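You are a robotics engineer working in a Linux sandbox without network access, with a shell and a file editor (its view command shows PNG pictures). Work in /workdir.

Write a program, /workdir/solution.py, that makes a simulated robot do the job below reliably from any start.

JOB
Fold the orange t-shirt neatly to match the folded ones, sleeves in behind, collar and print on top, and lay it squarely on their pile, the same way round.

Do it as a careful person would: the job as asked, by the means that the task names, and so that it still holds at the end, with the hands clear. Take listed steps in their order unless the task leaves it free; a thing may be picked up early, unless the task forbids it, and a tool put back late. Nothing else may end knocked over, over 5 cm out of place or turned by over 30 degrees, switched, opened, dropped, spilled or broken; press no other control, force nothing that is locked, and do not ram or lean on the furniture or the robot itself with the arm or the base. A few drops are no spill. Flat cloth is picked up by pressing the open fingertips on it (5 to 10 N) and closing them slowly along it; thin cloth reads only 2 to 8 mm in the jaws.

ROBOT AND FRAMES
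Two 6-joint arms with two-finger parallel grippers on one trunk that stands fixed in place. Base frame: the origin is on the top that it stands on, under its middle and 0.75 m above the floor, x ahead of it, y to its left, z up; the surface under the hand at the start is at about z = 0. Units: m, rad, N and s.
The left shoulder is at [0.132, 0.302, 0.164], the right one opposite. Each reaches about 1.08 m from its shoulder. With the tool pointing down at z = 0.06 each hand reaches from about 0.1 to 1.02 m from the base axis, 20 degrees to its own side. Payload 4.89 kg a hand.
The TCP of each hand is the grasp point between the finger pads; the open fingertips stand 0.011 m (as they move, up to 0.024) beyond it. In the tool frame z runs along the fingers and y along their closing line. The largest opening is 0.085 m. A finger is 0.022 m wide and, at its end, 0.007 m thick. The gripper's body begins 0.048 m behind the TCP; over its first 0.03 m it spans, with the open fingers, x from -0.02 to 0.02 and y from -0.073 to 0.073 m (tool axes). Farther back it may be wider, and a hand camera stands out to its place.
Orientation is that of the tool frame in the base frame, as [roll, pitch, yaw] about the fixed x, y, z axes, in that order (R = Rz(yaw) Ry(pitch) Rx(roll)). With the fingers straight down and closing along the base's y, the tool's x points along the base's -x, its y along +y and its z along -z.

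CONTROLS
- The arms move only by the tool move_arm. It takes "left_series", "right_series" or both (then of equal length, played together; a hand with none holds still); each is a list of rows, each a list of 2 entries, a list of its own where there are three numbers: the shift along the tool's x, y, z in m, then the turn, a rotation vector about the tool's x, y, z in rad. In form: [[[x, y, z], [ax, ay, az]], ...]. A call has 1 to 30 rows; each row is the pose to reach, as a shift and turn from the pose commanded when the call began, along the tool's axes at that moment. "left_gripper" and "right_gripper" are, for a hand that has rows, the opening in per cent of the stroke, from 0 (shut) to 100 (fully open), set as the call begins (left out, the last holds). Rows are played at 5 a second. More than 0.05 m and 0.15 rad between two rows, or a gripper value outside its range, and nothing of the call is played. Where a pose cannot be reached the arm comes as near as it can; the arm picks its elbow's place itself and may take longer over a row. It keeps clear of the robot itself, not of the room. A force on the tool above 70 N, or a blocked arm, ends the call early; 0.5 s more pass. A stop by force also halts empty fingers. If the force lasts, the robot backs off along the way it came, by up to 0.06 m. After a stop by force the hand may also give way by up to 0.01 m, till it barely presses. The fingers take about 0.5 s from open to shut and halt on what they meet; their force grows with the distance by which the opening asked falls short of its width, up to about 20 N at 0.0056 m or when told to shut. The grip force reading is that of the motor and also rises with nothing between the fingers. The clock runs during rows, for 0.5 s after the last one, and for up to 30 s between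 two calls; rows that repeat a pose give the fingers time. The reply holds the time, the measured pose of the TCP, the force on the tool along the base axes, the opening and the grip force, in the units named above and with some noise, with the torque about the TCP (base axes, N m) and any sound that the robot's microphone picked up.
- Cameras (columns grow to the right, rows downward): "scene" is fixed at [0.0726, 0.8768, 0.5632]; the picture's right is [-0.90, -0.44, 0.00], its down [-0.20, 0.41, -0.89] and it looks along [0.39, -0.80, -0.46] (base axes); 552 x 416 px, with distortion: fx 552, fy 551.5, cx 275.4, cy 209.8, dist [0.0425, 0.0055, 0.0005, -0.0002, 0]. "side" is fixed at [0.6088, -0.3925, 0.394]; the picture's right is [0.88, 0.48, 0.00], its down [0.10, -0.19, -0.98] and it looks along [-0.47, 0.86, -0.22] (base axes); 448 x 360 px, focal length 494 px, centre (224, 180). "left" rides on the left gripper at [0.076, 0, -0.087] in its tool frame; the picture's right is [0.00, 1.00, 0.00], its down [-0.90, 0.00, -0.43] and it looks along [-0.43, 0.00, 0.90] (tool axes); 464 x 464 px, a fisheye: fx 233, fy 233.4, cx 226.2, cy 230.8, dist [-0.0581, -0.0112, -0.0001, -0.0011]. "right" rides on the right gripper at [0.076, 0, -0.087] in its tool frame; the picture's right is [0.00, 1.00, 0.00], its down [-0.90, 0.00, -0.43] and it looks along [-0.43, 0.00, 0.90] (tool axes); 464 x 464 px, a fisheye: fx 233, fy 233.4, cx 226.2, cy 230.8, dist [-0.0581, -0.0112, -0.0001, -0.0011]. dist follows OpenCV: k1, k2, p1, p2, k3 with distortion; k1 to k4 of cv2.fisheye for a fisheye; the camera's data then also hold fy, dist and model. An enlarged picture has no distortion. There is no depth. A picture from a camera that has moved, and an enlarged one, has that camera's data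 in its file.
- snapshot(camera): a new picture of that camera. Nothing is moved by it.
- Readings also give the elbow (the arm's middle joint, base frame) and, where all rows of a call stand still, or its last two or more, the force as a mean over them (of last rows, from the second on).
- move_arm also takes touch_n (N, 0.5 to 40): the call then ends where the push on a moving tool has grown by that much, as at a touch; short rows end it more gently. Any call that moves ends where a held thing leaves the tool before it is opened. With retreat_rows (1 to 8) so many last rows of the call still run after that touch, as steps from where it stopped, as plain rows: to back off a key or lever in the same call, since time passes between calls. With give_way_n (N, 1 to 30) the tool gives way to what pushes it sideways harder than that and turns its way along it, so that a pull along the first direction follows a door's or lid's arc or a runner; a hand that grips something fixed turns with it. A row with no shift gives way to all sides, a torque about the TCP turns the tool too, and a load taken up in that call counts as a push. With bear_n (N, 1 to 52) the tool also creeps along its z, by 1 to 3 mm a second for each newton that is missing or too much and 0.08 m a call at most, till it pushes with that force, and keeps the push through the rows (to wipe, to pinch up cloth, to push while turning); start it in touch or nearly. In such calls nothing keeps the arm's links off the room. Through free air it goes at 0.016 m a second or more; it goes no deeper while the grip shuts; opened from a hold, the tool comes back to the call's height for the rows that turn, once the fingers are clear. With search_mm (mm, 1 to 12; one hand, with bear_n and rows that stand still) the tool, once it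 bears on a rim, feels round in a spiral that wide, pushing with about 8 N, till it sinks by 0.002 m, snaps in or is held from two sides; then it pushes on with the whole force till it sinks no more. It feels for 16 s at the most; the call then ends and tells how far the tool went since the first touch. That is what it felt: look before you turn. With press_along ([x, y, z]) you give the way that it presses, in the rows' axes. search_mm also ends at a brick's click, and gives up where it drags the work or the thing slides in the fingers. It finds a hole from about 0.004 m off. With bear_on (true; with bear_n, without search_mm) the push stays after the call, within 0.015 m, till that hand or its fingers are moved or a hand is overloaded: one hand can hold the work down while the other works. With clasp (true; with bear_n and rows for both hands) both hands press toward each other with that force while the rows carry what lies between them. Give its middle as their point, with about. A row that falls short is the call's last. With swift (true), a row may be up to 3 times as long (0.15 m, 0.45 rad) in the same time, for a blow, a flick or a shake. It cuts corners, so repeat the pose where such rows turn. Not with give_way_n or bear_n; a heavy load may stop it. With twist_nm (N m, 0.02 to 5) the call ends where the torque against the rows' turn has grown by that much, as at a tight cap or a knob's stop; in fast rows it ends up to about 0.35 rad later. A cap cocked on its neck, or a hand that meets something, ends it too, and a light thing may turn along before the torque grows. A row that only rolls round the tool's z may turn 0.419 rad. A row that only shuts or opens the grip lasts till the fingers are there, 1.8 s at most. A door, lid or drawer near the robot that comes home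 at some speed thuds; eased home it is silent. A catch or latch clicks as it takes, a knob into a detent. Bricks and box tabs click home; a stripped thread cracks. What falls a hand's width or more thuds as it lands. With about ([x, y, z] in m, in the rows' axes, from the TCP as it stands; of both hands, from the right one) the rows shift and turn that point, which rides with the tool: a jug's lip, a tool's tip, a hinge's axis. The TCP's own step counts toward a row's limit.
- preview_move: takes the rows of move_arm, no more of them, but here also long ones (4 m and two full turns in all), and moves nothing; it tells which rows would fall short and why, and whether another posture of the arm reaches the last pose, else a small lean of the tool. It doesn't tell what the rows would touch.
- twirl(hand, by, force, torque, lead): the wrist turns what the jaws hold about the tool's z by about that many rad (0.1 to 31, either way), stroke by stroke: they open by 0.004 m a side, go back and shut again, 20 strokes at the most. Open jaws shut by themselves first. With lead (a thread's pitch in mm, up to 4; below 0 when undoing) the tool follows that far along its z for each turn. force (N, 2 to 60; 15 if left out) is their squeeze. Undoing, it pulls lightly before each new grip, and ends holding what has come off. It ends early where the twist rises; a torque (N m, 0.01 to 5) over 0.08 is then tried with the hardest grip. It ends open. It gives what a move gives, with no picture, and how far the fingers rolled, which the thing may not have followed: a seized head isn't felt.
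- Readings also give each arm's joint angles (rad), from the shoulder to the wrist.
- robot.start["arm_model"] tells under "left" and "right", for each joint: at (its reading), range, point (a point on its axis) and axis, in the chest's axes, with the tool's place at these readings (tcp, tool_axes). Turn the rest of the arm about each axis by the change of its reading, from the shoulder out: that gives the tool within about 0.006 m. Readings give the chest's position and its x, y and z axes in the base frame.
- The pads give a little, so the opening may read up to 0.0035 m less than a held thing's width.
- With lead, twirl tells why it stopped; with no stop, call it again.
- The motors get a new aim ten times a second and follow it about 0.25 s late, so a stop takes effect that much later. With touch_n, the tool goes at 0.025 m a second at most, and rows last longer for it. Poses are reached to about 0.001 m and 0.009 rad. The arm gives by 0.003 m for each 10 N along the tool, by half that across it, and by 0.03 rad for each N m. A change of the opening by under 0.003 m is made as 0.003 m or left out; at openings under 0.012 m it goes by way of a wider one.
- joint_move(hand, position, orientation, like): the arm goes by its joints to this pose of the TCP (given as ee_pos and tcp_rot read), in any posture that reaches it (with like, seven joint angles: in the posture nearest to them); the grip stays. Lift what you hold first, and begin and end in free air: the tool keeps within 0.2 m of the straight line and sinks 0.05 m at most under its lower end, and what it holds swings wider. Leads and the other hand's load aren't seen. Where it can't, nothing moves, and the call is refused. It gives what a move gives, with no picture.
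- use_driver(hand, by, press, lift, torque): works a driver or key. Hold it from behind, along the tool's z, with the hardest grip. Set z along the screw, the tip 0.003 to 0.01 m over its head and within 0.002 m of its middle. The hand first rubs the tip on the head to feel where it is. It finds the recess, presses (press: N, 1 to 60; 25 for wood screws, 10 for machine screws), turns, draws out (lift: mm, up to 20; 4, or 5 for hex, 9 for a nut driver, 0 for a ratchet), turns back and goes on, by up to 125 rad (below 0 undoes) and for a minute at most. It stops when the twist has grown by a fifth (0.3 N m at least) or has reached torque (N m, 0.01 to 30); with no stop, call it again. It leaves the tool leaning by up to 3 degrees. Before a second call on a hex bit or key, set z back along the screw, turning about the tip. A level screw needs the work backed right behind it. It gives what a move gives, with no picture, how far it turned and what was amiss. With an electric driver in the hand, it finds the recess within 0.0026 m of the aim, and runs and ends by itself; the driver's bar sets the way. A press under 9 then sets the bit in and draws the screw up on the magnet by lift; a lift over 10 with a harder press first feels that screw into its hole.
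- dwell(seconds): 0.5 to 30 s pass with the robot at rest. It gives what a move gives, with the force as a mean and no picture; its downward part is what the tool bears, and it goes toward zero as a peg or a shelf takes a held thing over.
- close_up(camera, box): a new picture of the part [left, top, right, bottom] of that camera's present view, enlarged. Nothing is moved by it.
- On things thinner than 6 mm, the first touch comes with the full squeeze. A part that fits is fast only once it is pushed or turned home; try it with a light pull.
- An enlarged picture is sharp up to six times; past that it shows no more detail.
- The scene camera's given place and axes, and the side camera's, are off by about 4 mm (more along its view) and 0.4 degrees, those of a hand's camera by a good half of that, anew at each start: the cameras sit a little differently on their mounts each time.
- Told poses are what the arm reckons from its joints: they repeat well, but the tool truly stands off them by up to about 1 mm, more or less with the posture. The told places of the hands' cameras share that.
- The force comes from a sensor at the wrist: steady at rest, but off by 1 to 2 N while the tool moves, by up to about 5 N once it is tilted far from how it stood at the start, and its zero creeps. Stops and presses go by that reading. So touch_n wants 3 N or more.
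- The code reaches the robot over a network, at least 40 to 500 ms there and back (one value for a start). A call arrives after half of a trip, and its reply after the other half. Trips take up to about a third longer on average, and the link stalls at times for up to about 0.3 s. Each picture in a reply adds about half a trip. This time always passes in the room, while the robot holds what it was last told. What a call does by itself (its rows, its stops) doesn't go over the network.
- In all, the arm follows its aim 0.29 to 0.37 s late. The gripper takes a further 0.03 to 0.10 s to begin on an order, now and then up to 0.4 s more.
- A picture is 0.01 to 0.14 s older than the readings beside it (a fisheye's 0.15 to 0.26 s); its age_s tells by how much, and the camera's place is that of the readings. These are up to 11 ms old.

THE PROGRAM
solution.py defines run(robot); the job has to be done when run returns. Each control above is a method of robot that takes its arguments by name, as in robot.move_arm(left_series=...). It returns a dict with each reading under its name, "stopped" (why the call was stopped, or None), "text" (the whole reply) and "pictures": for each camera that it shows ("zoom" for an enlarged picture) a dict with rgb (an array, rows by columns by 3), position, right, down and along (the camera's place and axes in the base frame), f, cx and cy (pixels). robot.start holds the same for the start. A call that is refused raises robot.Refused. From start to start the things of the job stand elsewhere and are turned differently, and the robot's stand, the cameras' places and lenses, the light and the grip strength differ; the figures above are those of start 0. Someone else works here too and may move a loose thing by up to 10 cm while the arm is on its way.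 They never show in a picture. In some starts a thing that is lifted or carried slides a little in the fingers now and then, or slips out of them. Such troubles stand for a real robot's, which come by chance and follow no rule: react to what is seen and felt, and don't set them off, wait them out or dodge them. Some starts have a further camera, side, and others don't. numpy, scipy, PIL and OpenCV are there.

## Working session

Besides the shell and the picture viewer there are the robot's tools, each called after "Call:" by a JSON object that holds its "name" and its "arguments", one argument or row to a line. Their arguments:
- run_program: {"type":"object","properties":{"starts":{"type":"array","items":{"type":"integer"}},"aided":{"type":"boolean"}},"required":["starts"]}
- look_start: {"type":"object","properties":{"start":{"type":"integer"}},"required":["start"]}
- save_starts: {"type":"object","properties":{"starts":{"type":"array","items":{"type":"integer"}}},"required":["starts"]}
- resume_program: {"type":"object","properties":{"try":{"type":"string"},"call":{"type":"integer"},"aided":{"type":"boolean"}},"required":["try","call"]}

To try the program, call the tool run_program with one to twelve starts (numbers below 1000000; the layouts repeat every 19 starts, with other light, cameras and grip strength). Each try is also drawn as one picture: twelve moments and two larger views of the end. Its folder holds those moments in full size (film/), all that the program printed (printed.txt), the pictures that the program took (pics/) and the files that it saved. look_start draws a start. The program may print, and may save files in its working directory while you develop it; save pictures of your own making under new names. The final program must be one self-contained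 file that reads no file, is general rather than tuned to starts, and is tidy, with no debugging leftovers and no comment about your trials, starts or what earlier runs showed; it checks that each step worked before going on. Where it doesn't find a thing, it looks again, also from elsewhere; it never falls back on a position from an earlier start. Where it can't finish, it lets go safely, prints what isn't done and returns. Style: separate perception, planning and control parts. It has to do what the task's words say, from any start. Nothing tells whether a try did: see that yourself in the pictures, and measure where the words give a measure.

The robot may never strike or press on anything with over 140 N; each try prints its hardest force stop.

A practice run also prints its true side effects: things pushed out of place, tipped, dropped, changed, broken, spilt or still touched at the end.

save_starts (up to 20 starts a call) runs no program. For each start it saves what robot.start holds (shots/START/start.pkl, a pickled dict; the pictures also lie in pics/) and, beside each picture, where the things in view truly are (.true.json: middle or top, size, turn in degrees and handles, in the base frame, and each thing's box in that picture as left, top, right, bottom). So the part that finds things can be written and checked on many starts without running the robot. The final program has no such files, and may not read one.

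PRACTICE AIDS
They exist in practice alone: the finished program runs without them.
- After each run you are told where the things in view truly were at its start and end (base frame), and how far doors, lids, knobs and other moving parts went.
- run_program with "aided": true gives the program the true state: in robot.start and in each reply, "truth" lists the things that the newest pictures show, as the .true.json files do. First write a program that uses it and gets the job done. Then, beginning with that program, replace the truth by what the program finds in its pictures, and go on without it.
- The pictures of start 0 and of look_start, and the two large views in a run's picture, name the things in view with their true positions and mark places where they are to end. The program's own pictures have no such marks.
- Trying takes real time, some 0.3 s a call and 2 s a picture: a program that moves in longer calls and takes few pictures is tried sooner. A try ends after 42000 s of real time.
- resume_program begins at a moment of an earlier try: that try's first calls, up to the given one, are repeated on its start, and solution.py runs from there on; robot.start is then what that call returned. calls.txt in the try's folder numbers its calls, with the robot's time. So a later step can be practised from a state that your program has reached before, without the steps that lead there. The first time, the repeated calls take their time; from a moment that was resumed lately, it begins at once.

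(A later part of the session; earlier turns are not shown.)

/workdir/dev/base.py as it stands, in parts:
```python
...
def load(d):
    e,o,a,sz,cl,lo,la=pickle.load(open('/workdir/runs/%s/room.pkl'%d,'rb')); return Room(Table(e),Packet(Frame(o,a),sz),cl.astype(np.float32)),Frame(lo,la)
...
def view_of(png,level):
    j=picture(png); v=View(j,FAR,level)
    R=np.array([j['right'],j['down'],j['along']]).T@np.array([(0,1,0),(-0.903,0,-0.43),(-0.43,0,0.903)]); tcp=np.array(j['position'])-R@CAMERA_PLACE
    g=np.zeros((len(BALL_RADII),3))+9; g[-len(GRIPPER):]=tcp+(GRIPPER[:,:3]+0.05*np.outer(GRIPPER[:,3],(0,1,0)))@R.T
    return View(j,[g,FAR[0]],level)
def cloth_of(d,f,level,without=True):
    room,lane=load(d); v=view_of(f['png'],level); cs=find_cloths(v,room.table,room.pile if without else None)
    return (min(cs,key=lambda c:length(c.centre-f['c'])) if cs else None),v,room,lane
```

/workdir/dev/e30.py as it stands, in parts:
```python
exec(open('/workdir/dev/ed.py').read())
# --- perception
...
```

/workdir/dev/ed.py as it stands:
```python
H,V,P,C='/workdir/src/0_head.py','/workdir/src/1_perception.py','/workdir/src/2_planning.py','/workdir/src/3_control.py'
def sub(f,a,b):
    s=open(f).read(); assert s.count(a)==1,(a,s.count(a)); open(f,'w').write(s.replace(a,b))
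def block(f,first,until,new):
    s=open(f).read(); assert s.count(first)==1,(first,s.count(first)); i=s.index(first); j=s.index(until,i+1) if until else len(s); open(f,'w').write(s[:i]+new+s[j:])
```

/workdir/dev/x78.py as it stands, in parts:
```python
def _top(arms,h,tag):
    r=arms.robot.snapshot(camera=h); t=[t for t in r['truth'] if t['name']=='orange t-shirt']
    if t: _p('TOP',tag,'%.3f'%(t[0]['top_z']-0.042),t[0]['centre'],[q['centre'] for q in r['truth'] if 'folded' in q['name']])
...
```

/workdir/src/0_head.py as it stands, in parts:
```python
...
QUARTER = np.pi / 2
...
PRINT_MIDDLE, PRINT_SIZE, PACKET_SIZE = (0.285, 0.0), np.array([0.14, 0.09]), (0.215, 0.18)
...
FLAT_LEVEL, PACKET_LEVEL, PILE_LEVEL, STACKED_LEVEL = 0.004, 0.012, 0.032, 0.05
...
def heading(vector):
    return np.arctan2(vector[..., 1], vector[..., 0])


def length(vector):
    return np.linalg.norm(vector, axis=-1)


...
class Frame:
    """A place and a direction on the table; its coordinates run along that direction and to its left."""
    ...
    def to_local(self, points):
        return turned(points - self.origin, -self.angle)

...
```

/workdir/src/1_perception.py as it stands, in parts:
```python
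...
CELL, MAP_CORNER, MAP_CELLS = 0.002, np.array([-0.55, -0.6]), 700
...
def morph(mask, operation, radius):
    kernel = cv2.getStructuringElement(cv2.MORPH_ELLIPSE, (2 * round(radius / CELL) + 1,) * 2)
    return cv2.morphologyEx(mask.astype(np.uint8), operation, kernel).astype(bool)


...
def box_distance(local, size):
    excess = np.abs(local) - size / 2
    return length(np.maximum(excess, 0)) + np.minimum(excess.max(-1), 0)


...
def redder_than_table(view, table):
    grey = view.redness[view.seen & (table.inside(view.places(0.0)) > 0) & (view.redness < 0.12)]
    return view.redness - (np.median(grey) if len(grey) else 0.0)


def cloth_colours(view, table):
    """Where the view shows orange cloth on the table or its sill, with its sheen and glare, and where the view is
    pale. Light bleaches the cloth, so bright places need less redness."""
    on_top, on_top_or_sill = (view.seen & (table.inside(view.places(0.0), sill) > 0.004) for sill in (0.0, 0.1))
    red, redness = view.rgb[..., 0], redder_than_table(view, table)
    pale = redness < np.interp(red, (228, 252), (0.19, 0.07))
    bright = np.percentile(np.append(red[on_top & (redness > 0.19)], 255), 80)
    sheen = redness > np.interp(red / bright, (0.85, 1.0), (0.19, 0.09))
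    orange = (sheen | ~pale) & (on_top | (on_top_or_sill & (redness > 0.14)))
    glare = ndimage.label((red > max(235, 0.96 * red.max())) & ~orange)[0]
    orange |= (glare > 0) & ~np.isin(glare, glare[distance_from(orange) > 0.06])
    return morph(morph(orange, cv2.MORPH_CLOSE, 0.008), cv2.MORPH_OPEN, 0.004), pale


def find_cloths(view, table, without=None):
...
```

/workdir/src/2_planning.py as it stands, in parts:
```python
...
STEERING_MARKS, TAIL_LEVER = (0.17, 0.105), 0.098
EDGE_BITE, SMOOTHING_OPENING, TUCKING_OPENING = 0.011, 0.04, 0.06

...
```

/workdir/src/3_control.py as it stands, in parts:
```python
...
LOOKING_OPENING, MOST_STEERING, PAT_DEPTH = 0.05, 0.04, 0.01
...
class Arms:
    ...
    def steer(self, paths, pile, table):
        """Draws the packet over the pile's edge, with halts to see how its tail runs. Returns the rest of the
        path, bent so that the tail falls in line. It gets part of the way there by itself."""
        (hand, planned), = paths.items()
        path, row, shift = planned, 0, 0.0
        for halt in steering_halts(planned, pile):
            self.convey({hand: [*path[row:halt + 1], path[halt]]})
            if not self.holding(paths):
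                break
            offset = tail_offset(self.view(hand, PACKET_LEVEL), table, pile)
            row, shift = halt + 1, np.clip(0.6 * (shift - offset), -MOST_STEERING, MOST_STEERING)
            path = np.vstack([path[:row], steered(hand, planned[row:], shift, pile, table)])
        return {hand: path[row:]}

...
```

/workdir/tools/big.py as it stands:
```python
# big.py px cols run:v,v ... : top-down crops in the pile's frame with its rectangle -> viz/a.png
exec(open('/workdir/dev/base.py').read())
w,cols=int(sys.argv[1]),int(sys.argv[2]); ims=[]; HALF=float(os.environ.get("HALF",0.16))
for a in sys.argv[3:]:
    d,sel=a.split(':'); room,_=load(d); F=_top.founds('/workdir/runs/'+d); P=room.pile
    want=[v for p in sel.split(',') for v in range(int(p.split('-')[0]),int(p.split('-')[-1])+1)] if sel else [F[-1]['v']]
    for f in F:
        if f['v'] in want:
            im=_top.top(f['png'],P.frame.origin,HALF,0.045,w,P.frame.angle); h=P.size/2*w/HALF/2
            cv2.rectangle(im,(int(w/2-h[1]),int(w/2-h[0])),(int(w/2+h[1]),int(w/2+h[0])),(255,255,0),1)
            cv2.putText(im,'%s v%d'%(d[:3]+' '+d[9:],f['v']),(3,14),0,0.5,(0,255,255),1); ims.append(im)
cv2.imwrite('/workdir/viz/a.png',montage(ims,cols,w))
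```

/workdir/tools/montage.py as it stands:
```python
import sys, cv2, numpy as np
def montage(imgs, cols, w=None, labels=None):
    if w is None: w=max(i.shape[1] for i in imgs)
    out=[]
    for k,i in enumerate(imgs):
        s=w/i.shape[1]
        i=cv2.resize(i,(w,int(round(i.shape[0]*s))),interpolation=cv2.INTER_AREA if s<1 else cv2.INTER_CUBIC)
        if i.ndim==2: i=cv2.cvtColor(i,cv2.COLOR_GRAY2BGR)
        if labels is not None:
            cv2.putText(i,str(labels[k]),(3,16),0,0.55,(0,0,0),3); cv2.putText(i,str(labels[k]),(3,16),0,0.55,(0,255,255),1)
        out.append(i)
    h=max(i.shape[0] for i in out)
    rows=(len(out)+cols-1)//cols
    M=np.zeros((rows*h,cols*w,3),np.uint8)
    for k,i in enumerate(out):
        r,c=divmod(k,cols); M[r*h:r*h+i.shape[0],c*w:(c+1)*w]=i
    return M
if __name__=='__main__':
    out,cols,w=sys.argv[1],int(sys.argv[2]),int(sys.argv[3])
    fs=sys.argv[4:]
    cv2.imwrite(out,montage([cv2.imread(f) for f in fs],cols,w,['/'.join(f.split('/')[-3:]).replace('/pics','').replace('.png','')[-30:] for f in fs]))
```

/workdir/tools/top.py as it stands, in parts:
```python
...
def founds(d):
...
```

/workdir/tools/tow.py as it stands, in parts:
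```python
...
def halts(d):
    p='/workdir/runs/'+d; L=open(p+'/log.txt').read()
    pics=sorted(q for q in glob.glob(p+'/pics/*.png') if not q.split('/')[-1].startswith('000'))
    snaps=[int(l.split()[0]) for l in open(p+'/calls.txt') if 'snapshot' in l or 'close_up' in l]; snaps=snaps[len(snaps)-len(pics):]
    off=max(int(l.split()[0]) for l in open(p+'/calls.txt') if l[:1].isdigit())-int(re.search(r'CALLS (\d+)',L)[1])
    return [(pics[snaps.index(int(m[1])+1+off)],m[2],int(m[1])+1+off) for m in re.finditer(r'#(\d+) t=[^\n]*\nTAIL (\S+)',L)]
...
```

View /workdir/viz/a.png

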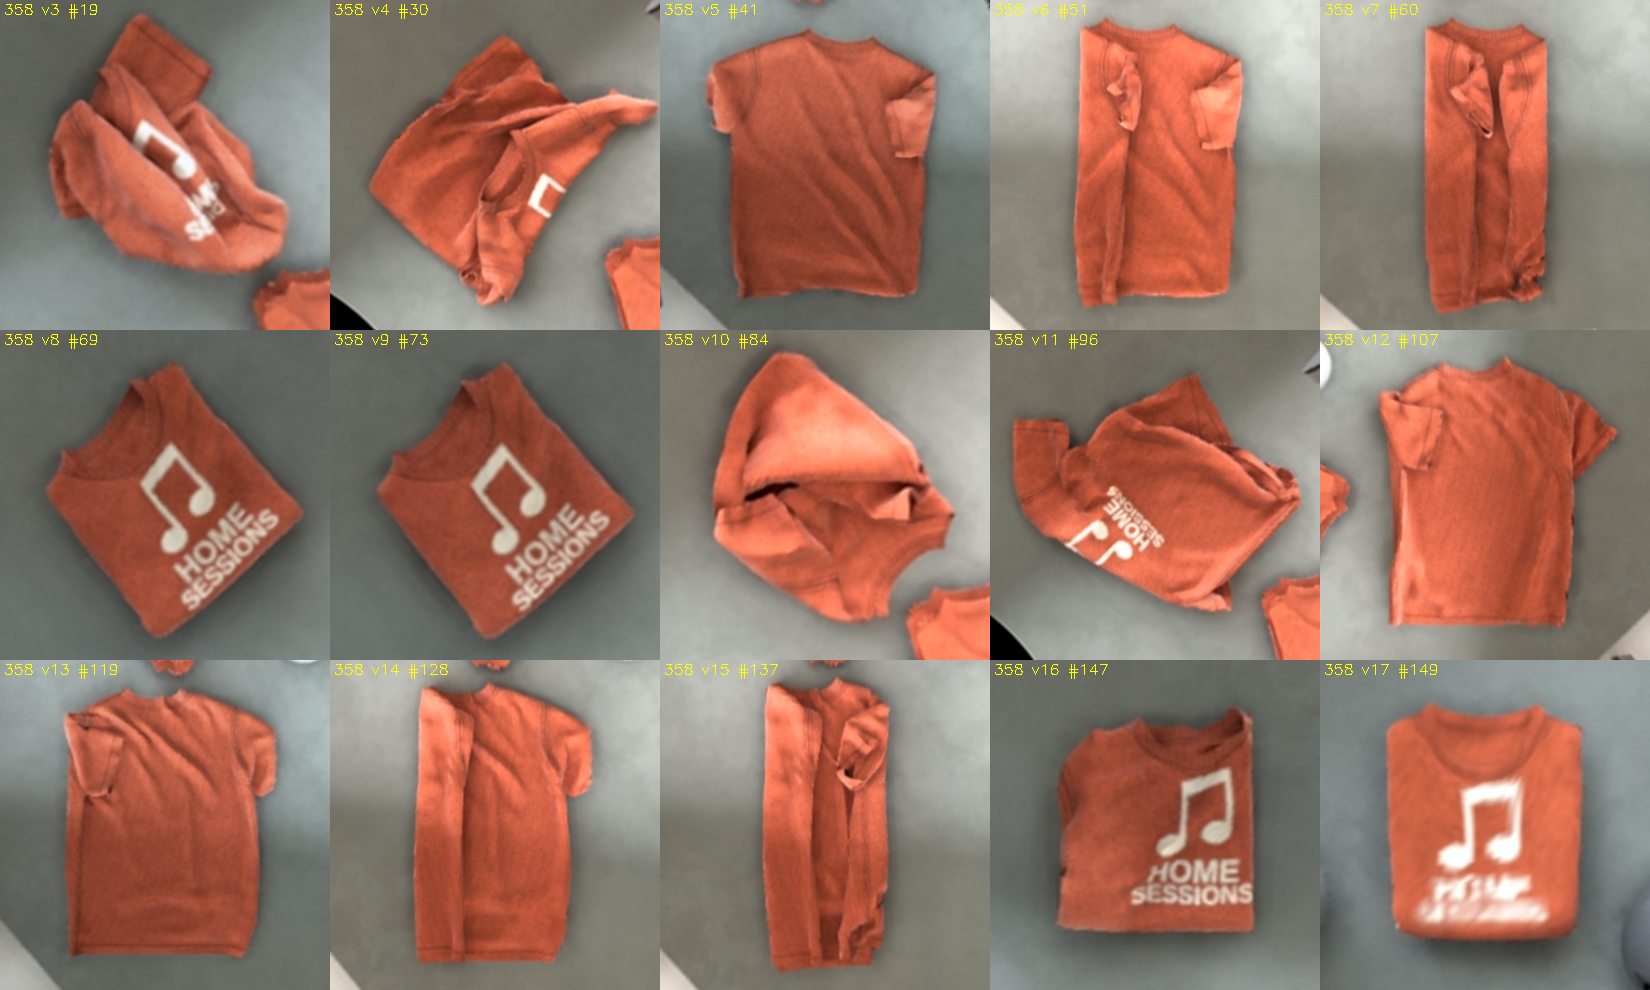

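```bash
cd /workdir; export OMP_NUM_THREADS=1 OPENBLAS_NUM_THREADS=1; cat > dev/t82.py <<'EOF'
exec(open('/workdir/dev/base.py').read())
for p in sorted(glob.glob('/workdir/runs/%s_*'%sys.argv[1])):
    d=p.split('/')[-1]; L=open(p+'/log.txt').read(); F={f['v']:f for f in _top.founds(p)}; out=[]
    for m in re.finditer(r'FOUND v(\d+)[^\n]*\n(?:(?:TRUTH|PILE)[^\n]*\n)*PACKET (.*)',L):
        f=F[int(m[1])]
        if int(m[1])<3: continue
        c,v,room,lane=cloth_of(d,f,PACKET_LEVEL,length(np.array(f['c'])-load(d)[0].pile.frame.origin)>0.1)
        _,size,deg=cv2.minAreaRect((1000*c.outline).astype(np.float32)); ang=np.radians(deg)+QUARTER*np.arange(4); e=heading(c.centre-c.white.mean(0))
        fit=optimize.least_squares(lambda box: box_distance(Frame(box[:2], box[2]).to_local(c.outline), box[3:]),[*c.centre,ang[np.argmax(np.cos(ang-e))],*PACKET_SIZE],loss="soft_l1", f_scale=0.002)
        out.append('v%s %s med %.4f %s%s'%(m[1],'None' if m[2]=='None' else '',np.median(np.abs(fit.fun)),fit.x[3:],''))
    print(d[9:],' | '.join(out))
EOF
python dev/t82.py 045; sed -n '/#147/,$p' runs/045_start358/log.txt | grep -v "^  view\|^  transit" | cut -c1-200 | head -30
python tools/big.py 300 6 $(for s in 342 344 349 354 355 356 359 357 353; do n=$(grep -c ^FOUND runs/045_start$s/log.txt); echo 045_start$s:$((n-1))-$n; done)
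```

```text
342 v08  med 0.0014 [0.207 0.186] | v09  med 0.0017 [0.218 0.186]
344 v09  med 0.0012 [0.206 0.177] | v10  med 0.0019 [0.219 0.183]
345 v08  med 0.0012 [0.21  0.184] | v09  med 0.0019 [0.224 0.189] | v10  med 0.0025 [0.21  0.135]
349 v09  med 0.0017 [0.206 0.19 ] | v10  med 0.0018 [0.22  0.184]
350 v08  med 0.0012 [0.201 0.18 ] | v09  med 0.0019 [0.219 0.184] | v10  med 0.0017 [0.198 0.176]
353 v08  med 0.0012 [0.215 0.174] | v09  med 0.0019 [0.221 0.186] | v10  med 0.0021 [0.21  0.171]
354 v08  med 0.0016 [0.202 0.193] | v09  med 0.0019 [0.221 0.187]
355 v08  med 0.0010 [0.206 0.183] | v09  med 0.0018 [0.218 0.185]
356 v08  med 0.0013 [0.211 0.178] | v09  med 0.0019 [0.222 0.186] | v10  med 0.0019 [0.209 0.175]
357 v08  med 0.0011 [0.218 0.185] | v09  med 0.0019 [0.225 0.191] | v10  med 0.0043 [0.212 0.133]
358 v08 None med 0.0044 [0.184 0.184] | v16  med 0.0029 [0.186 0.199] | v17  med 0.0017 [0.221 0.186] | v18  med 0.0010 [0.19  0.204]
359 v08  med 0.0014 [0.198 0.173] | v09  med 0.0020 [0.222 0.186]
FOUND v16 #147 c=[0.447, 0.171] area=0.035 span=0.275 unseen=0.00 white=768
TRUTH c [0.446, 0.164, 0.017] own [[0.451, 0.251, 0.014], [0.508, 0.235, 0.005], [0.529, 0.163, 0.024], [0.369, 0.17, 0.015]] neck [0.526, 0.232, 0.017] open 0.26 top 0.056
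PACKET ([0.447, 0.169], 50.5, [0.199, 0.186])
  #148 t=333.5 (16s) n=13 left_gripper=58.8 l [0.587, 0.392, 0.418] o=0.0497 F=[-1.2, 0.5, -0.3] r [0.068, -0.129, 0.302] o=0.0504 F=[0.1, 0.0, 0.0] 
FOUND v17 #149 c=[0.124, -0.185] area=0.037 span=0.254 unseen=0.00 white=1295
TRUTH c [0.446, 0.164, 0.017] own [[0.451, 0.251, 0.014], [0.508, 0.235, 0.005], [0.529, 0.163, 0.024], [0.369, 0.17, 0.015]] neck [0.526, 0.232, 0.017] open 0.26 top 0.056
PILE {'centre': [0.128, -0.183, 0.031]}
PILE {'centre': [0.136, -0.174, 0.01]}
PACKET ([0.122, -0.185], 14.0, [0.209, 0.176])
STEP plan_tow after #149 t=334
CARRY cost 0.0 gap 0.058 cpu 0.5 l [0.388, 0.099] yaw -40 lean [0.0, 0.0]
  #150 t=343.1 (21s) n=28 left_gripper=58.8 l [0.387, 0.098, 0.114] o=0.0497 F=[-0.7, 0.4, 0.5] r [0.326, -0.836, 0.419] o=0.0504 F=[0.1, 0.3, 0.2] 
MOVED?
  #152 t=345.9 (6s) n=7 left_gripper=58.8 l [0.506, 0.126, 0.295] o=0.0497 F=[-1.2, 0.1, 0.4] r [0.326, -0.836, 0.419] o=0.0504 F=[0.2, 0.3, 0.0] 
FOUND v18 #153 c=[0.444, 0.169] area=0.039 span=0.277 unseen=0.00 white=1451
TRUTH c [0.446, 0.164, 0.017] own [[0.451, 0.251, 0.014], [0.508, 0.235, 0.005], [0.529, 0.163, 0.024], [0.369, 0.17, 0.015]] neck [0.526, 0.232, 0.017] open 0.26 top 0.056
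PACKET ([0.442, 0.171], 51.5, [0.204, 0.19])
STEP plan_tow after #153 t=346
CARRY cost 0.0 gap 0.058 cpu 0.5 l [0.384, 0.098] yaw -39 lean [0.0, 0.0]
  #154 t=351.1 (9s) n=7 left_gripper=58.8 l [0.383, 0.098, 0.114] o=0.0497 F=[0.0, 0.1, 0.2] r [0.326, -0.836, 0.419] o=0.0504 F=[0.2, 0.4, 0.1] 
  #155 t=352.4 (12s) n=3 left_gripper=58.8 l [0.384, 0.098, 0.024] o=0.0508 F=[-2.4, 2.1, 9.2] 
  #156 t=354.1 (40s) n=1 left_gripper=0.0 l [0.385, 0.098, 0.027] o=0.0047 F=[1.7, 3.5, 14.4] 
  #157 t=360.9 (167s) n=30 l [0.21, -0.161, 0.138] o=0.0040 F=[-0.5, -0.1, -0.2] 
TAIL -0.003 true hem [0.211, 0.035] [0.225, -0.021] neck [0.231, -0.036]
STEER 0.002 turn 1 aside 0.001
  #159 t=362.9 (58s) n=4 l [0.139, -0.179, 0.122] o=0.0040 F=[-0.1, 0.3, -0.5] 
TAIL 0.006 true hem [0.159, 0.044] [0.174, -0.01] neck [0.183, -0.027]
STEER -0.002 turn -1 aside 0.001
  #161 t=365.1 (61s) n=4 l [0.044, -0.204, 0.082] o=0.0040 F=[0.4, 0.4, 0.3] 
  #162 t=366.4 (33s) n=1 left_gripper=58.8 l [0.044, -0.204, 0.082] o=0.0500 F=[-0.2, 0.4, 0.5] 
```

View /workdir/viz/a.png

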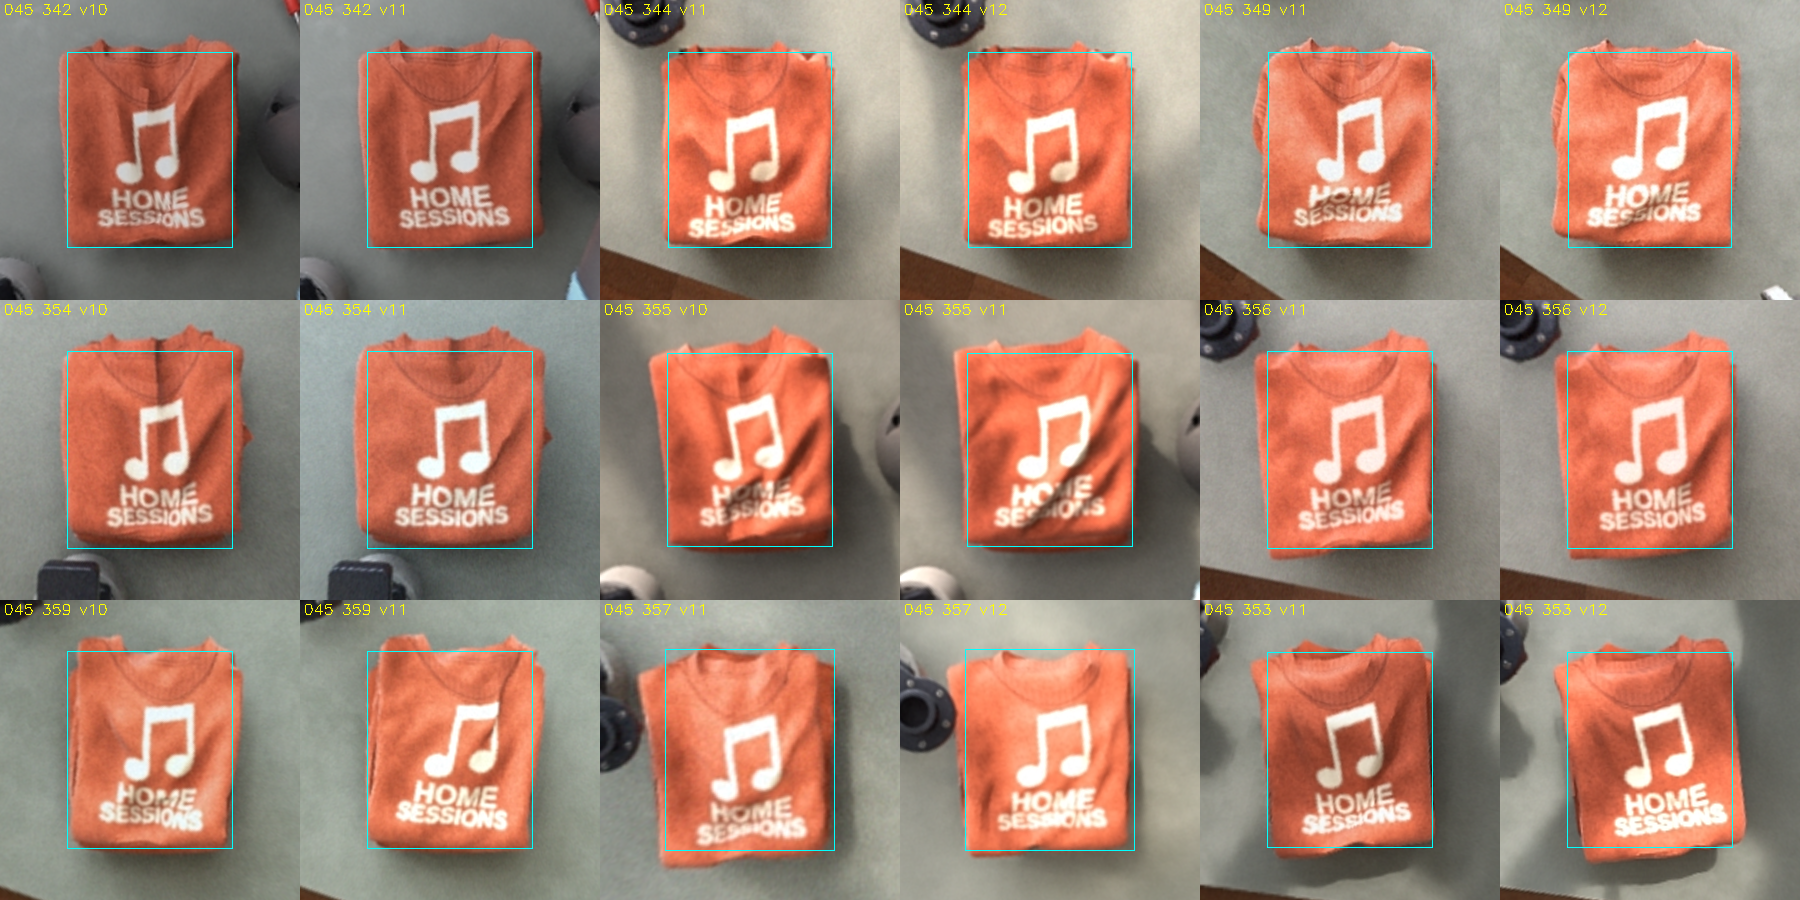

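```bash
cd /workdir; export OMP_NUM_THREADS=1 OPENBLAS_NUM_THREADS=1; cat > dev/t83.py <<'EOF'
exec(open('/workdir/dev/base.py').read())
ims=[]
for a in sys.argv[1:]:
    d,v=a.split(':'); f=[f for f in _top.founds('/workdir/runs/'+d) if f['v']==int(v)][0]
    c,view,room,lane=cloth_of(d,f,PACKET_LEVEL); x,y=((np.array(f['c'])-MAP_CORNER)/CELL).astype(int); s=np.s_[y-80:y+80,x-80:x+80]
    im=view.rgb[:,:,::-1].astype(np.uint8)[s]; red=redder_than_table(view,room.table)[s]
    m=c.mask[s]; o=im.copy(); o[m&~cv2.erode(m.astype(np.uint8),np.ones((3,3))).astype(bool)]=(0,255,0)
    for q in (o,cv2.applyColorMap(np.clip(red*640,0,255).astype(np.uint8),cv2.COLORMAP_JET),np.dstack([(red>0.19).astype(np.uint8)*255]*3)): ims.append(cv2.resize(q,(400,400),interpolation=cv2.INTER_NEAREST))
    print(a,view.rgb[s][m].mean(0),np.percentile(view.rgb[s][m][:,1],95),view.rgb[s][~m].mean(0))
cv2.imwrite('/workdir/viz/a.png',montage(ims,3,400))
EOF
python dev/t83.py 045_start358:8 045_start358:16 045_start358:18
```

```text
045_start358:8 [146.137  79.996  61.813] 163.31673 [ 99.867 100.768  94.894]
045_start358:16 [155.058  84.052  64.783] 155.98186 [106.455 107.57  100.919]
045_start358:18 [183.802  98.368  74.591] 188.7045 [120.215 115.599 104.768]
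```

View /workdir/viz/a.png

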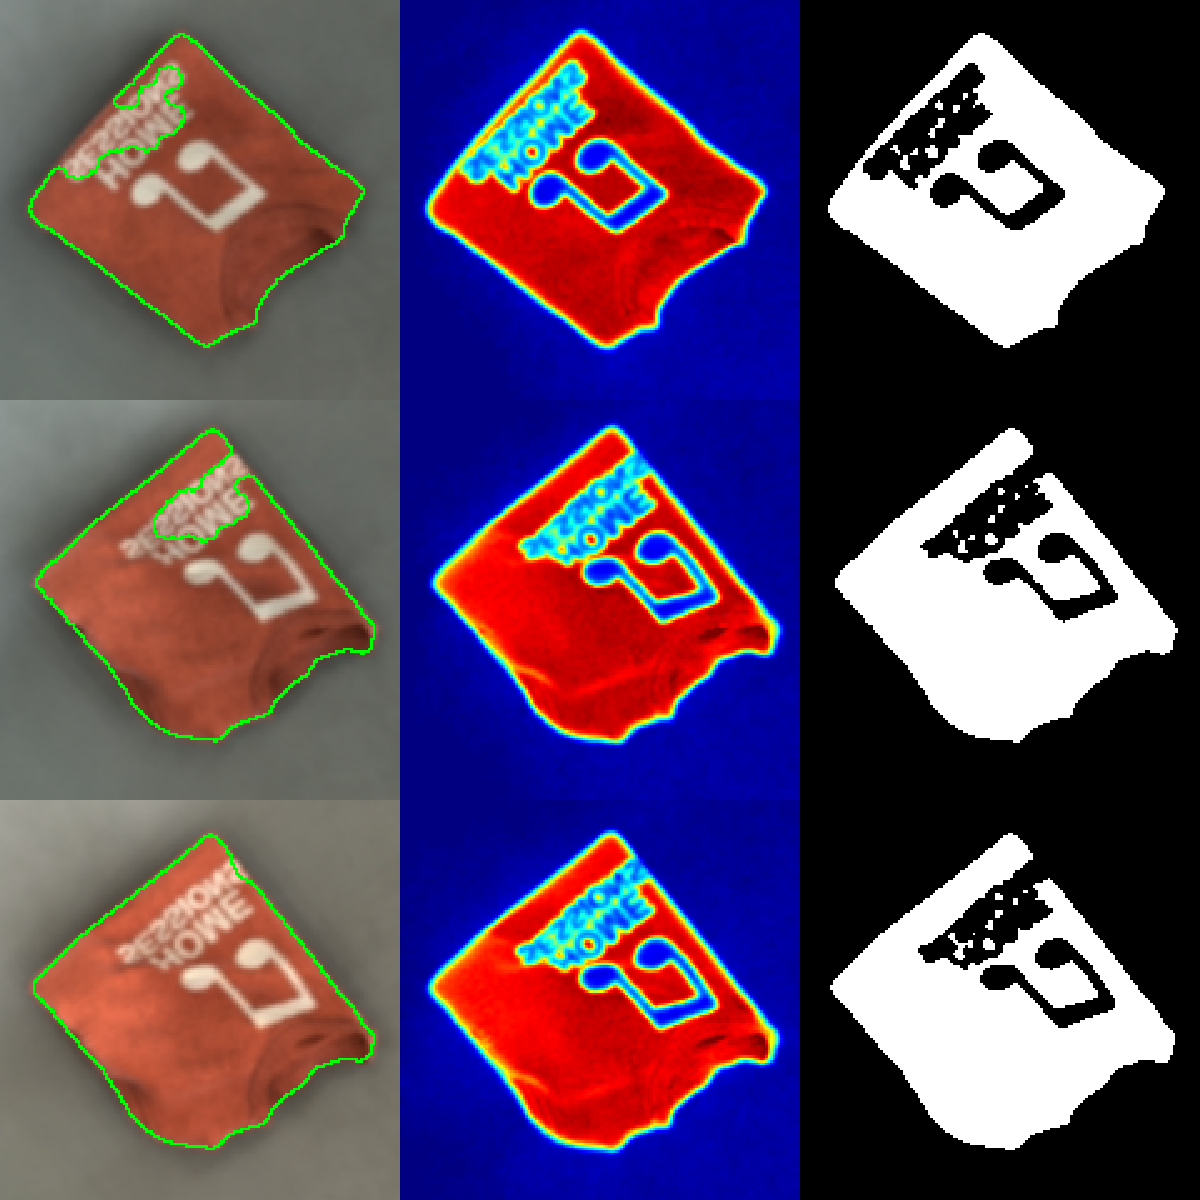

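```bash
cd /workdir; export OMP_NUM_THREADS=1 OPENBLAS_NUM_THREADS=1; cat > dev/t84.py <<'EOF'
exec(open('/workdir/dev/base.py').read())
rows=[]
for p in sorted(q for b in sys.argv[1:] for q in glob.glob('/workdir/runs/%s_*'%b)):
    d=p.split('/')[-1]; L=open(p+'/log.txt').read(); room,lane=load(d); P=room.pile.frame
    T=[float(x) for x in re.findall(r'TAIL (\S+)',L)][-2:]; S=[float(x) for x in re.findall(r'STEER (\S+)',L)][-2:]
    Hd=[P.to_local(np.array(eval(m))[:2]) for m in re.findall(r'n=\d+ [lr] (\[.*?\]) [^\n]*\nTAIL',L)][-2:]
    v=int(re.findall(r'FOUND v(\d+)',L.split('STEP plan_smoothing')[0])[-1]); f=[f for f in _top.founds(p) if f['v']==v][0]
    O=P.to_local(cloth_of(d,f,0.05,False)[0].outline); t=O[(O[:,0]>0.04)&(O[:,0]<0.09)]; h=O[(O[:,0]<-0.04)&(O[:,0]>-0.09)]
    mid=lambda t:(np.percentile(t[:,1],90),np.percentile(t[:,1],10))
    exec(open('/workdir/tools/tow.py').read().split("if __name__")[0].split('\n',2)[2])
    cam=P.to_local(np.array(json.load(open(halts(d)[-1][0][:-4]+'.json'))['position'][:2]))
    print(d[9:],'near %+d'%np.sign(cam[1]),'hand',Hd[0],Hd[1],'tail',T,'shift',S,'landed tail %.3f %.3f mid %.3f'%(*mid(t),np.mean(mid(t))),'head %.3f %.3f'%mid(h))
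EOF
python dev/t84.py 045
```

```text
342 near +1 hand [ 0.094 -0.052] [0.018 0.012] tail [-0.021, -0.006] shift [0.013, 0.011] landed tail 0.095 -0.092 mid 0.002 head 0.088 -0.091
344 near -1 hand [ 0.089 -0.022] [ 0.02  -0.004] tail [-0.018, -0.004] shift [0.011, 0.009] landed tail 0.091 -0.088 mid 0.002 head 0.089 -0.084
345 near -1 hand [0.086 0.002] [0.019 0.008] tail [-0.027, -0.006] shift [0.016, 0.014] landed tail 0.114 -0.084 mid 0.015 head 0.095 -0.082
349 near -1 hand [ 0.09  -0.013] [0.018 0.016] tail [-0.053, -0.017] shift [0.032, 0.029] landed tail 0.098 -0.090 mid 0.004 head 0.095 -0.086
350 near -1 hand [ 0.083 -0.041] [0.031 0.025] tail [-0.04, 0.011] shift [0.024, 0.008] landed tail 0.090 -0.090 mid -0.000 head 0.081 -0.093
353 near -1 hand [0.085 0.007] [ 0.038 -0.001] tail [0.004, 0.009] shift [-0.002, -0.007] landed tail 0.101 -0.086 mid 0.007 head 0.083 -0.089
354 near +1 hand [0.091 0.002] [0.018 0.001] tail [-0.009, -0.007] shift [0.006, 0.008] landed tail 0.093 -0.095 mid -0.001 head 0.087 -0.094
355 near +1 hand [ 0.094 -0.046] [0.018 0.015] tail [-0.03, -0.01] shift [0.018, 0.017] landed tail 0.103 -0.085 mid 0.009 head 0.086 -0.089
356 near -1 hand [ 0.083 -0.007] [ 0.016 -0.007] tail [-0.005, 0.003] shift [0.003, 0.0] landed tail 0.098 -0.091 mid 0.004 head 0.088 -0.088
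357 near -1 hand [ 0.1   -0.008] [0.034 0.008] tail [-0.038, 0.007] shift [0.023, 0.01] landed tail 0.112 -0.090 mid 0.011 head 0.097 -0.086
358 near +1 hand [0.091 0.002] [0.018 0.002] tail [-0.003, 0.006] shift [0.002, -0.002] landed tail 0.098 -0.090 mid 0.004 head 0.092 -0.091
359 near -1 hand [ 0.091 -0.001] [ 0.018 -0.   ] tail [-0.009, -0.001] shift [0.005, 0.004] landed tail 0.085 -0.097 mid -0.006 head 0.082 -0.085
```

```bash
cd /workdir; for s in 345 357; do sed -n '/STEP plan_tow/,/TAIL/p' runs/045_start$s/log.txt | grep -v "^PILE\|transit" | cut -c1-190 | sed 's/own .* neck/neck/'; done; sed -n '/STEP plan_smoothing/,$p' runs/045_start350/log.txt | cut -c1-170 | head -12; grep -h "^FOUND" runs/045_*/log.txt | grep -v "unseen=0.00" 
```

```text
STEP plan_tow after #72 t=222
CARRY cost 3.9 gap 0.025 cpu 0.8 l [0.38, 0.058] yaw -47 lean [0.0, 0.0]
  #73 t=229.4 (17s) n=13 left_gripper=58.8 l [0.38, 0.058, 0.116] o=0.0509 F=[-0.1, -0.4, 0.8] r [-0.239, -0.102, 0.42] o=0.0509 F=[0.2, 0.7, -0.2] 
  #75 t=232.2 (34s) n=3 left_gripper=58.8 l [0.381, 0.058, 0.026] o=0.0525 F=[0.7, 2.7, 12.5] 
  #76 t=234.2 (120s) n=1 left_gripper=0.0 l [0.382, 0.058, 0.029] o=0.0035 F=[1.7, 3.2, 15.6] 
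  #77 t=241.4 (476s) n=30 l [-0.144, -0.259, 0.04] o=0.0032 F=[0.2, -0.8, 0.4] 
  #78 t=242.8 (104s) n=1 l [-0.15, -0.25, 0.045] o=0.0032 F=[0.1, -1.1, 0.2] 
  #79 t=244.6 (111s) n=1 left_gripper=58.8 l [-0.15, -0.251, 0.045] o=0.0499 F=[-0.1, -0.9, 0.4] 
  #80 t=246.3 (85s) n=3 l [-0.164, -0.235, 0.145] o=0.0499 F=[0.1, -1.0, 0.4] 
  view right [-0.05, -0.15, 0.35, 1.37, 0.2, 0.05] cpu 0.1
  #81 t=255.3 (315s) n=30 left_gripper=58.8 l [0.216, -0.052, 0.419] o=0.0499 F=[0.0, -0.5, 0.7] r [-0.046, -0.15, 0.345] o=0.0509 F=[-0.1, 0.2, 0.4] 
  #82 t=256.6 (33s) n=1 l [0.216, -0.052, 0.42] o=0.0499 F=[-0.4, -0.4, 0.8] r [-0.046, -0.15, 0.345] o=0.0509 F=[-0.1, 0.3, 0.2] 
  view right [-0.19, -0.19, 0.38, 2.59, 0.03, 0.26] cpu 0.2
  #84 t=264.1 (169s) n=15 left_gripper=58.8 l [0.216, -0.052, 0.419] o=0.0499 F=[0.3, -0.8, 0.7] r [-0.192, -0.19, 0.383] o=0.0504 F=[0.9, 0.6, 0.4] 
  view right [0.01, -0.29, 0.39, -0.17, 0.08, 0.23] cpu 0.1
  #86 t=273.1 (151s) n=25 left_gripper=58.8 l [0.216, -0.052, 0.42] o=0.0499 F=[0.2, -0.8, 0.6] r [0.008, -0.294, 0.383] o=0.0509 F=[0.2, 0.3, 0.5] 
FOUND v10 #87 c=[-0.059, -0.26] area=0.038 span=0.262 unseen=0.04 white=1455
TRUTH c [-0.066, -0.255, 0.014] neck [0.032, -0.275, 0.015] open 0.26 top 0.041
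PACKET ([-0.06, -0.259], -3.2, [0.21, 0.18])
STEP plan_tow after #87 t=273
CARRY cost 2.2 gap 0.023 cpu 0.2 r [-0.157, -0.251] yaw 87 lean [0.01, 0.1]
  #88 t=282.4 (178s) n=21 left_gripper=58.8 l [0.216, -0.052, 0.42] o=0.0499 F=[-0.3, -0.9, 0.3] r [-0.161, -0.247, 0.114] o=0.0504 F=[0.8, 0.8, 0.5] 
  #90 t=285.1 (49s) n=3 right_gripper=58.8 r [-0.159, -0.248, 0.025] o=0.0520 F=[2.4, -1.9, 12.6] 
  #91 t=287.2 (72s) n=1 right_gripper=0.0 r [-0.159, -0.247, 0.028] o=0.0067 F=[4.5, -0.8, 18.0] 
  #92 t=291.0 (105s) n=13 r [-0.169, -0.087, 0.138] o=0.0040 F=[0.3, 0.0, -0.5] 
TAIL -0.027 true hem [0.22, 0.015] [0.222, -0.034] neck [0.218, -0.035]
STEP plan_tow after #71 t=203
CARRY cost 3.9 gap 0.032 cpu 0.9 l [0.396, 0.058] yaw -46 lean [0.0, 0.0]
  #72 t=209.4 (16s) n=13 left_gripper=58.8 l [0.396, 0.058, 0.114] o=0.0500 F=[1.2, 0.6, 0.4] r [-0.197, -0.099, 0.419] o=0.0508 F=[0.1, 0.1, -0.4] 
  #74 t=211.6 (26s) n=3 left_gripper=58.8 l [0.398, 0.058, 0.026] o=0.0516 F=[0.6, 4.5, 14.1] 
  #75 t=213.4 (115s) n=1 left_gripper=0.0 l [0.398, 0.057, 0.03] o=0.0068 F=[0.8, 3.9, 20.3] 
  #76 t=220.3 (385s) n=30 l [-0.146, -0.285, 0.04] o=0.0040 F=[0.8, 0.3, -0.4] 
  #77 t=221.4 (63s) n=1 l [-0.153, -0.278, 0.045] o=0.0040 F=[0.0, -0.2, -0.5] 
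  #78 t=222.9 (87s) n=1 left_gripper=58.8 l [-0.153, -0.278, 0.045] o=0.0500 F=[0.8, -0.6, -0.3] 
  #79 t=224.4 (67s) n=3 l [-0.17, -0.267, 0.145] o=0.0500 F=[0.3, -0.3, -0.3] 
  view right [-0.1, -0.15, 0.41, 2.15, 0.01, 0.18] cpu 0.1
  #80 t=231.4 (390s) n=21 left_gripper=58.8 l [0.172, -0.069, 0.42] o=0.0500 F=[1.1, -0.2, -0.4] r [-0.1, -0.151, 0.412] o=0.0504 F=[0.1, -0.3, -0.1] 
  view right [-0.23, -0.23, 0.43, 2.64, -0.04, 0.21] cpu 0.1
  #82 t=234.5 (114s) n=6 left_gripper=58.8 l [0.172, -0.069, 0.42] o=0.0500 F=[1.0, -0.1, -0.7] r [-0.23, -0.229, 0.424] o=0.0504 F=[0.1, -0.5, -0.1] 
  view right [-0.02, -0.31, 0.5, 0.05, 0.03, 0.29] cpu 0.1
  #84 t=242.6 (245s) n=23 left_gripper=58.8 l [0.173, -0.068, 0.419] o=0.0500 F=[0.7, -0.2, 0.1] r [-0.016, -0.315, 0.492] o=0.0504 F=[0.0, -0.4, -0.5] 
FOUND v10 #85 c=[-0.065, -0.276] area=0.038 span=0.282 unseen=0.06 white=1726
TRUTH c [-0.073, -0.275, 0.014] neck [0.031, -0.288, 0.005] open 0.26 top 0.037
PACKET ([-0.065, -0.276], -0.3, [0.212, 0.179])
STEP plan_tow after #85 t=243
CARRY cost 2.3 gap 0.020 cpu 0.3 r [-0.163, -0.273] yaw 90 lean [0.0, 0.1]
  #86 t=252.7 (225s) n=22 left_gripper=58.8 l [0.172, -0.069, 0.42] o=0.0500 F=[1.2, -0.4, 0.1] r [-0.171, -0.267, 0.118] o=0.0504 F=[0.0, -0.7, -0.2] 
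  #88 t=254.9 (41s) n=3 right_gripper=58.8 r [-0.163, -0.272, 0.026] o=0.0512 F=[1.4, -0.6, 8.8] 
  #89 t=256.6 (49s) n=1 right_gripper=0.0 r [-0.163, -0.27, 0.03] o=0.0068 F=[0.7, 0.8, 12.5] 
  #90 t=260.3 (117s) n=14 r [-0.144, -0.136, 0.137] o=0.0048 F=[-0.1, -0.6, -0.4] 
TAIL -0.038 true hem [0.212, -0.002] [0.199, -0.032] neck [0.234, -0.042]
STEP plan_smoothing after #98 t=234
CARRY cost 0.8 gap 0.027 cpu 0.1 r [-0.262, -0.041] yaw -43 lean [0.15, -0.14]
  #99 t=237.6 (9s) n=11 left_gripper=47.1 l [0.136, -0.046, 0.418] o=0.0401 F=[-0.4, -1.7, -1.1] r [-0.262, -0.041, 0.219] o=0.0405 F=[-0.5, -0.3, 1.1] 
  #100 t=239.5 (49s) n=6 right_gripper=47.1 r [-0.262, -0.041, 0.08] o=0.0405 F=[-0.8, 0.0, 2.7] 
  #101 t=242.1 (123s) n=7 right_gripper=100.0 r [-0.262, -0.041, 0.129] o=0.0853 F=[-0.9, -0.5, 1.1] 
  #102 t=243.8 (35s) n=5 right_gripper=47.1 r [-0.235, -0.067, 0.08] o=0.0401 F=[-0.2, -0.2, 2.6] 
  #103 t=246.3 (87s) n=7 right_gripper=100.0 r [-0.234, -0.067, 0.13] o=0.0853 F=[-0.6, 0.4, 1.0] 
  #104 t=248.1 (38s) n=5 right_gripper=47.1 r [-0.207, -0.092, 0.08] o=0.0401 F=[-0.3, 0.5, 2.3] 
  #105 t=250.6 (82s) n=7 right_gripper=100.0 r [-0.208, -0.092, 0.128] o=0.0853 F=[-0.4, 0.1, -0.3] 
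  #106 t=252.5 (35s) n=6 right_gripper=47.1 r [-0.17, -0.126, 0.08] o=0.0401 F=[-0.3, 0.8, 1.5] 
  #107 t=255.1 (70s) n=7 right_gripper=100.0 r [-0.17, -0.126, 0.129] o=0.0847 F=[-0.4, 0.3, -0.2] 
  #108 t=256.2 (6s) n=2 r [-0.151, -0.126, 0.179] o=0.0847 F=[0.0, 0.8, 0.1] 
FOUND v10 #87 c=[-0.059, -0.26] area=0.038 span=0.262 unseen=0.04 white=1455
FOUND v10 #85 c=[-0.059, -0.275] area=0.036 span=0.256 unseen=0.02 white=1510
FOUND v10 #89 c=[0.19, -0.076] area=0.040 span=0.263 unseen=0.01 white=1494
FOUND v11 #101 c=[0.19, -0.072] area=0.042 span=0.265 unseen=0.01 white=1664
FOUND v10 #85 c=[-0.065, -0.276] area=0.038 span=0.282 unseen=0.06 white=1726
FOUND v11 #103 c=[-0.192, -0.042] area=0.041 span=0.273 unseen=0.05 white=1314
FOUND v04 #35 c=[0.259, 0.024] area=0.093 span=0.494 unseen=0.06 white=97
FOUND v05 #51 c=[0.296, 0.004] area=0.145 span=0.509 unseen=0.03 white=0
```

```bash
cd /workdir; export OMP_NUM_THREADS=1 OPENBLAS_NUM_THREADS=1; cp -r src src_045; cat > /tmp/e3.py <<'EOF'
exec(open('/workdir/dev/ed.py').read())
sub(V,'''    return morph(morph(orange, cv2.MORPH_CLOSE, 0.008), cv2.MORPH_OPEN, 0.004), pale
''','''    lettering = morph(morph(orange, cv2.MORPH_OPEN, 0.004), cv2.MORPH_CLOSE, 0.03) & (redness > 0.09)
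    return morph(morph(orange | lettering, cv2.MORPH_CLOSE, 0.008), cv2.MORPH_OPEN, 0.004), pale
''')
sub(V,'with its sheen and glare, and where the view is\n    pale.','with its sheen, glare and lettering, and where the\n    view is pale.')
sub(C,'np.clip(0.6 * (shift - offset), -MOST_STEERING, MOST_STEERING)','np.clip((shift - offset) / 2, -MOST_STEERING, MOST_STEERING)')
sub(C,'It gets part of the way there by itself.','It gets half of the way there by itself.')
sub(P,'SMOOTHING_OPENING, TUCKING_OPENING = 0.011, 0.04, 0.06','SMOOTHING_OPENING, TUCKING_OPENING = 0.011, 0.05, 0.06')
EOF
python /tmp/e3.py; cat > dev/t85.py <<'EOF'
exec(open('/workdir/dev/base.py').read())
old={}
for f in sorted(glob.glob('/workdir/src_045/[01]_*.py')): exec(open(f).read(),old)
res=[]
for p in sorted(glob.glob('/workdir/runs/045_*')):
    d=p.split('/')[-1]; room,_=load(d)
    for png in sorted(q for q in glob.glob(p+'/pics/*.png') if not q.split('/')[-1].startswith('000')):
        v=view_of(png,0.012); A=old['find_cloths'](v,room.table); B=find_cloths(v,room.table)
        a=sum([c.mask for c in A],np.zeros((700,700),bool)); b=sum([c.mask for c in B],np.zeros((700,700),bool)); diff=a!=b
        k=morph(diff,cv2.MORPH_OPEN,0.002)
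        if k.sum()>10 or len(A)!=len(B):
            y,x=np.argwhere(k if k.any() else diff).mean(0).astype(int); im=v.rgb[:,:,::-1].astype(np.uint8).copy(); im[diff]=im[diff]//2+np.uint8([0,120,0])
            im=np.pad(im,((80,80),(80,80),(0,0)))[y:y+160,x:x+160]; im=cv2.resize(im,(260,260)); cv2.putText(im,'%s %s %d %d>%d'%(d[9:],png.split('/')[-1][:5],k.sum(),len(A),len(B)),(3,14),0,0.5,(0,255,255),1); res.append((k.sum(),im))
res.sort(key=lambda r:-r[0]); print(len(res),[int(r[0]) for r in res]); cv2.imwrite('/workdir/viz/a.png',montage([r[1] for r in res[:24]],6,260))
EOF
time python dev/t85.py; python dev/t82.py 045 | grep 358
```

```text
122 [3449, 2132, 1701, 1584, 1473, 1471, 1219, 1200, 1155, 1032, 1022, 893, 855, 777, 729, 725, 667, 645, 644, 644, 639, 604, 559, 550, 486, 479, 477, 455, 380, 375, 366, 360, 355, 350, 284, 270, 251, 249, 248, 224, 222, 212, 212, 212, 211, 201, 200, 197, 195, 188, 187, 186, 181, 162, 159, 155, 152, 150, 150, 141, 138, 138, 129, 129, 128, 123, 121, 120, 115, 115, 115, 114, 113, 112, 112, 111, 96, 94, 88, 79, 76, 73, 71, 67, 66, 64, 62, 58, 56, 55, 48, 48, 42, 42, 42, 41, 40, 39, 36, 36, 36, 35, 33, 27, 23, 23, 22, 21, 21, 18, 18, 18, 18, 16, 16, 16, 15, 15, 13, 13, 13, 11]
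358 v08 None med 0.0015 [0.199 0.184] | v16  med 0.0011 [0.188 0.202] | v17  med 0.0018 [0.221 0.186] | v18  med 0.0010 [0.19  0.204]
real	1m55.131s
user	1m52.636s
sys	0m5.333s
```

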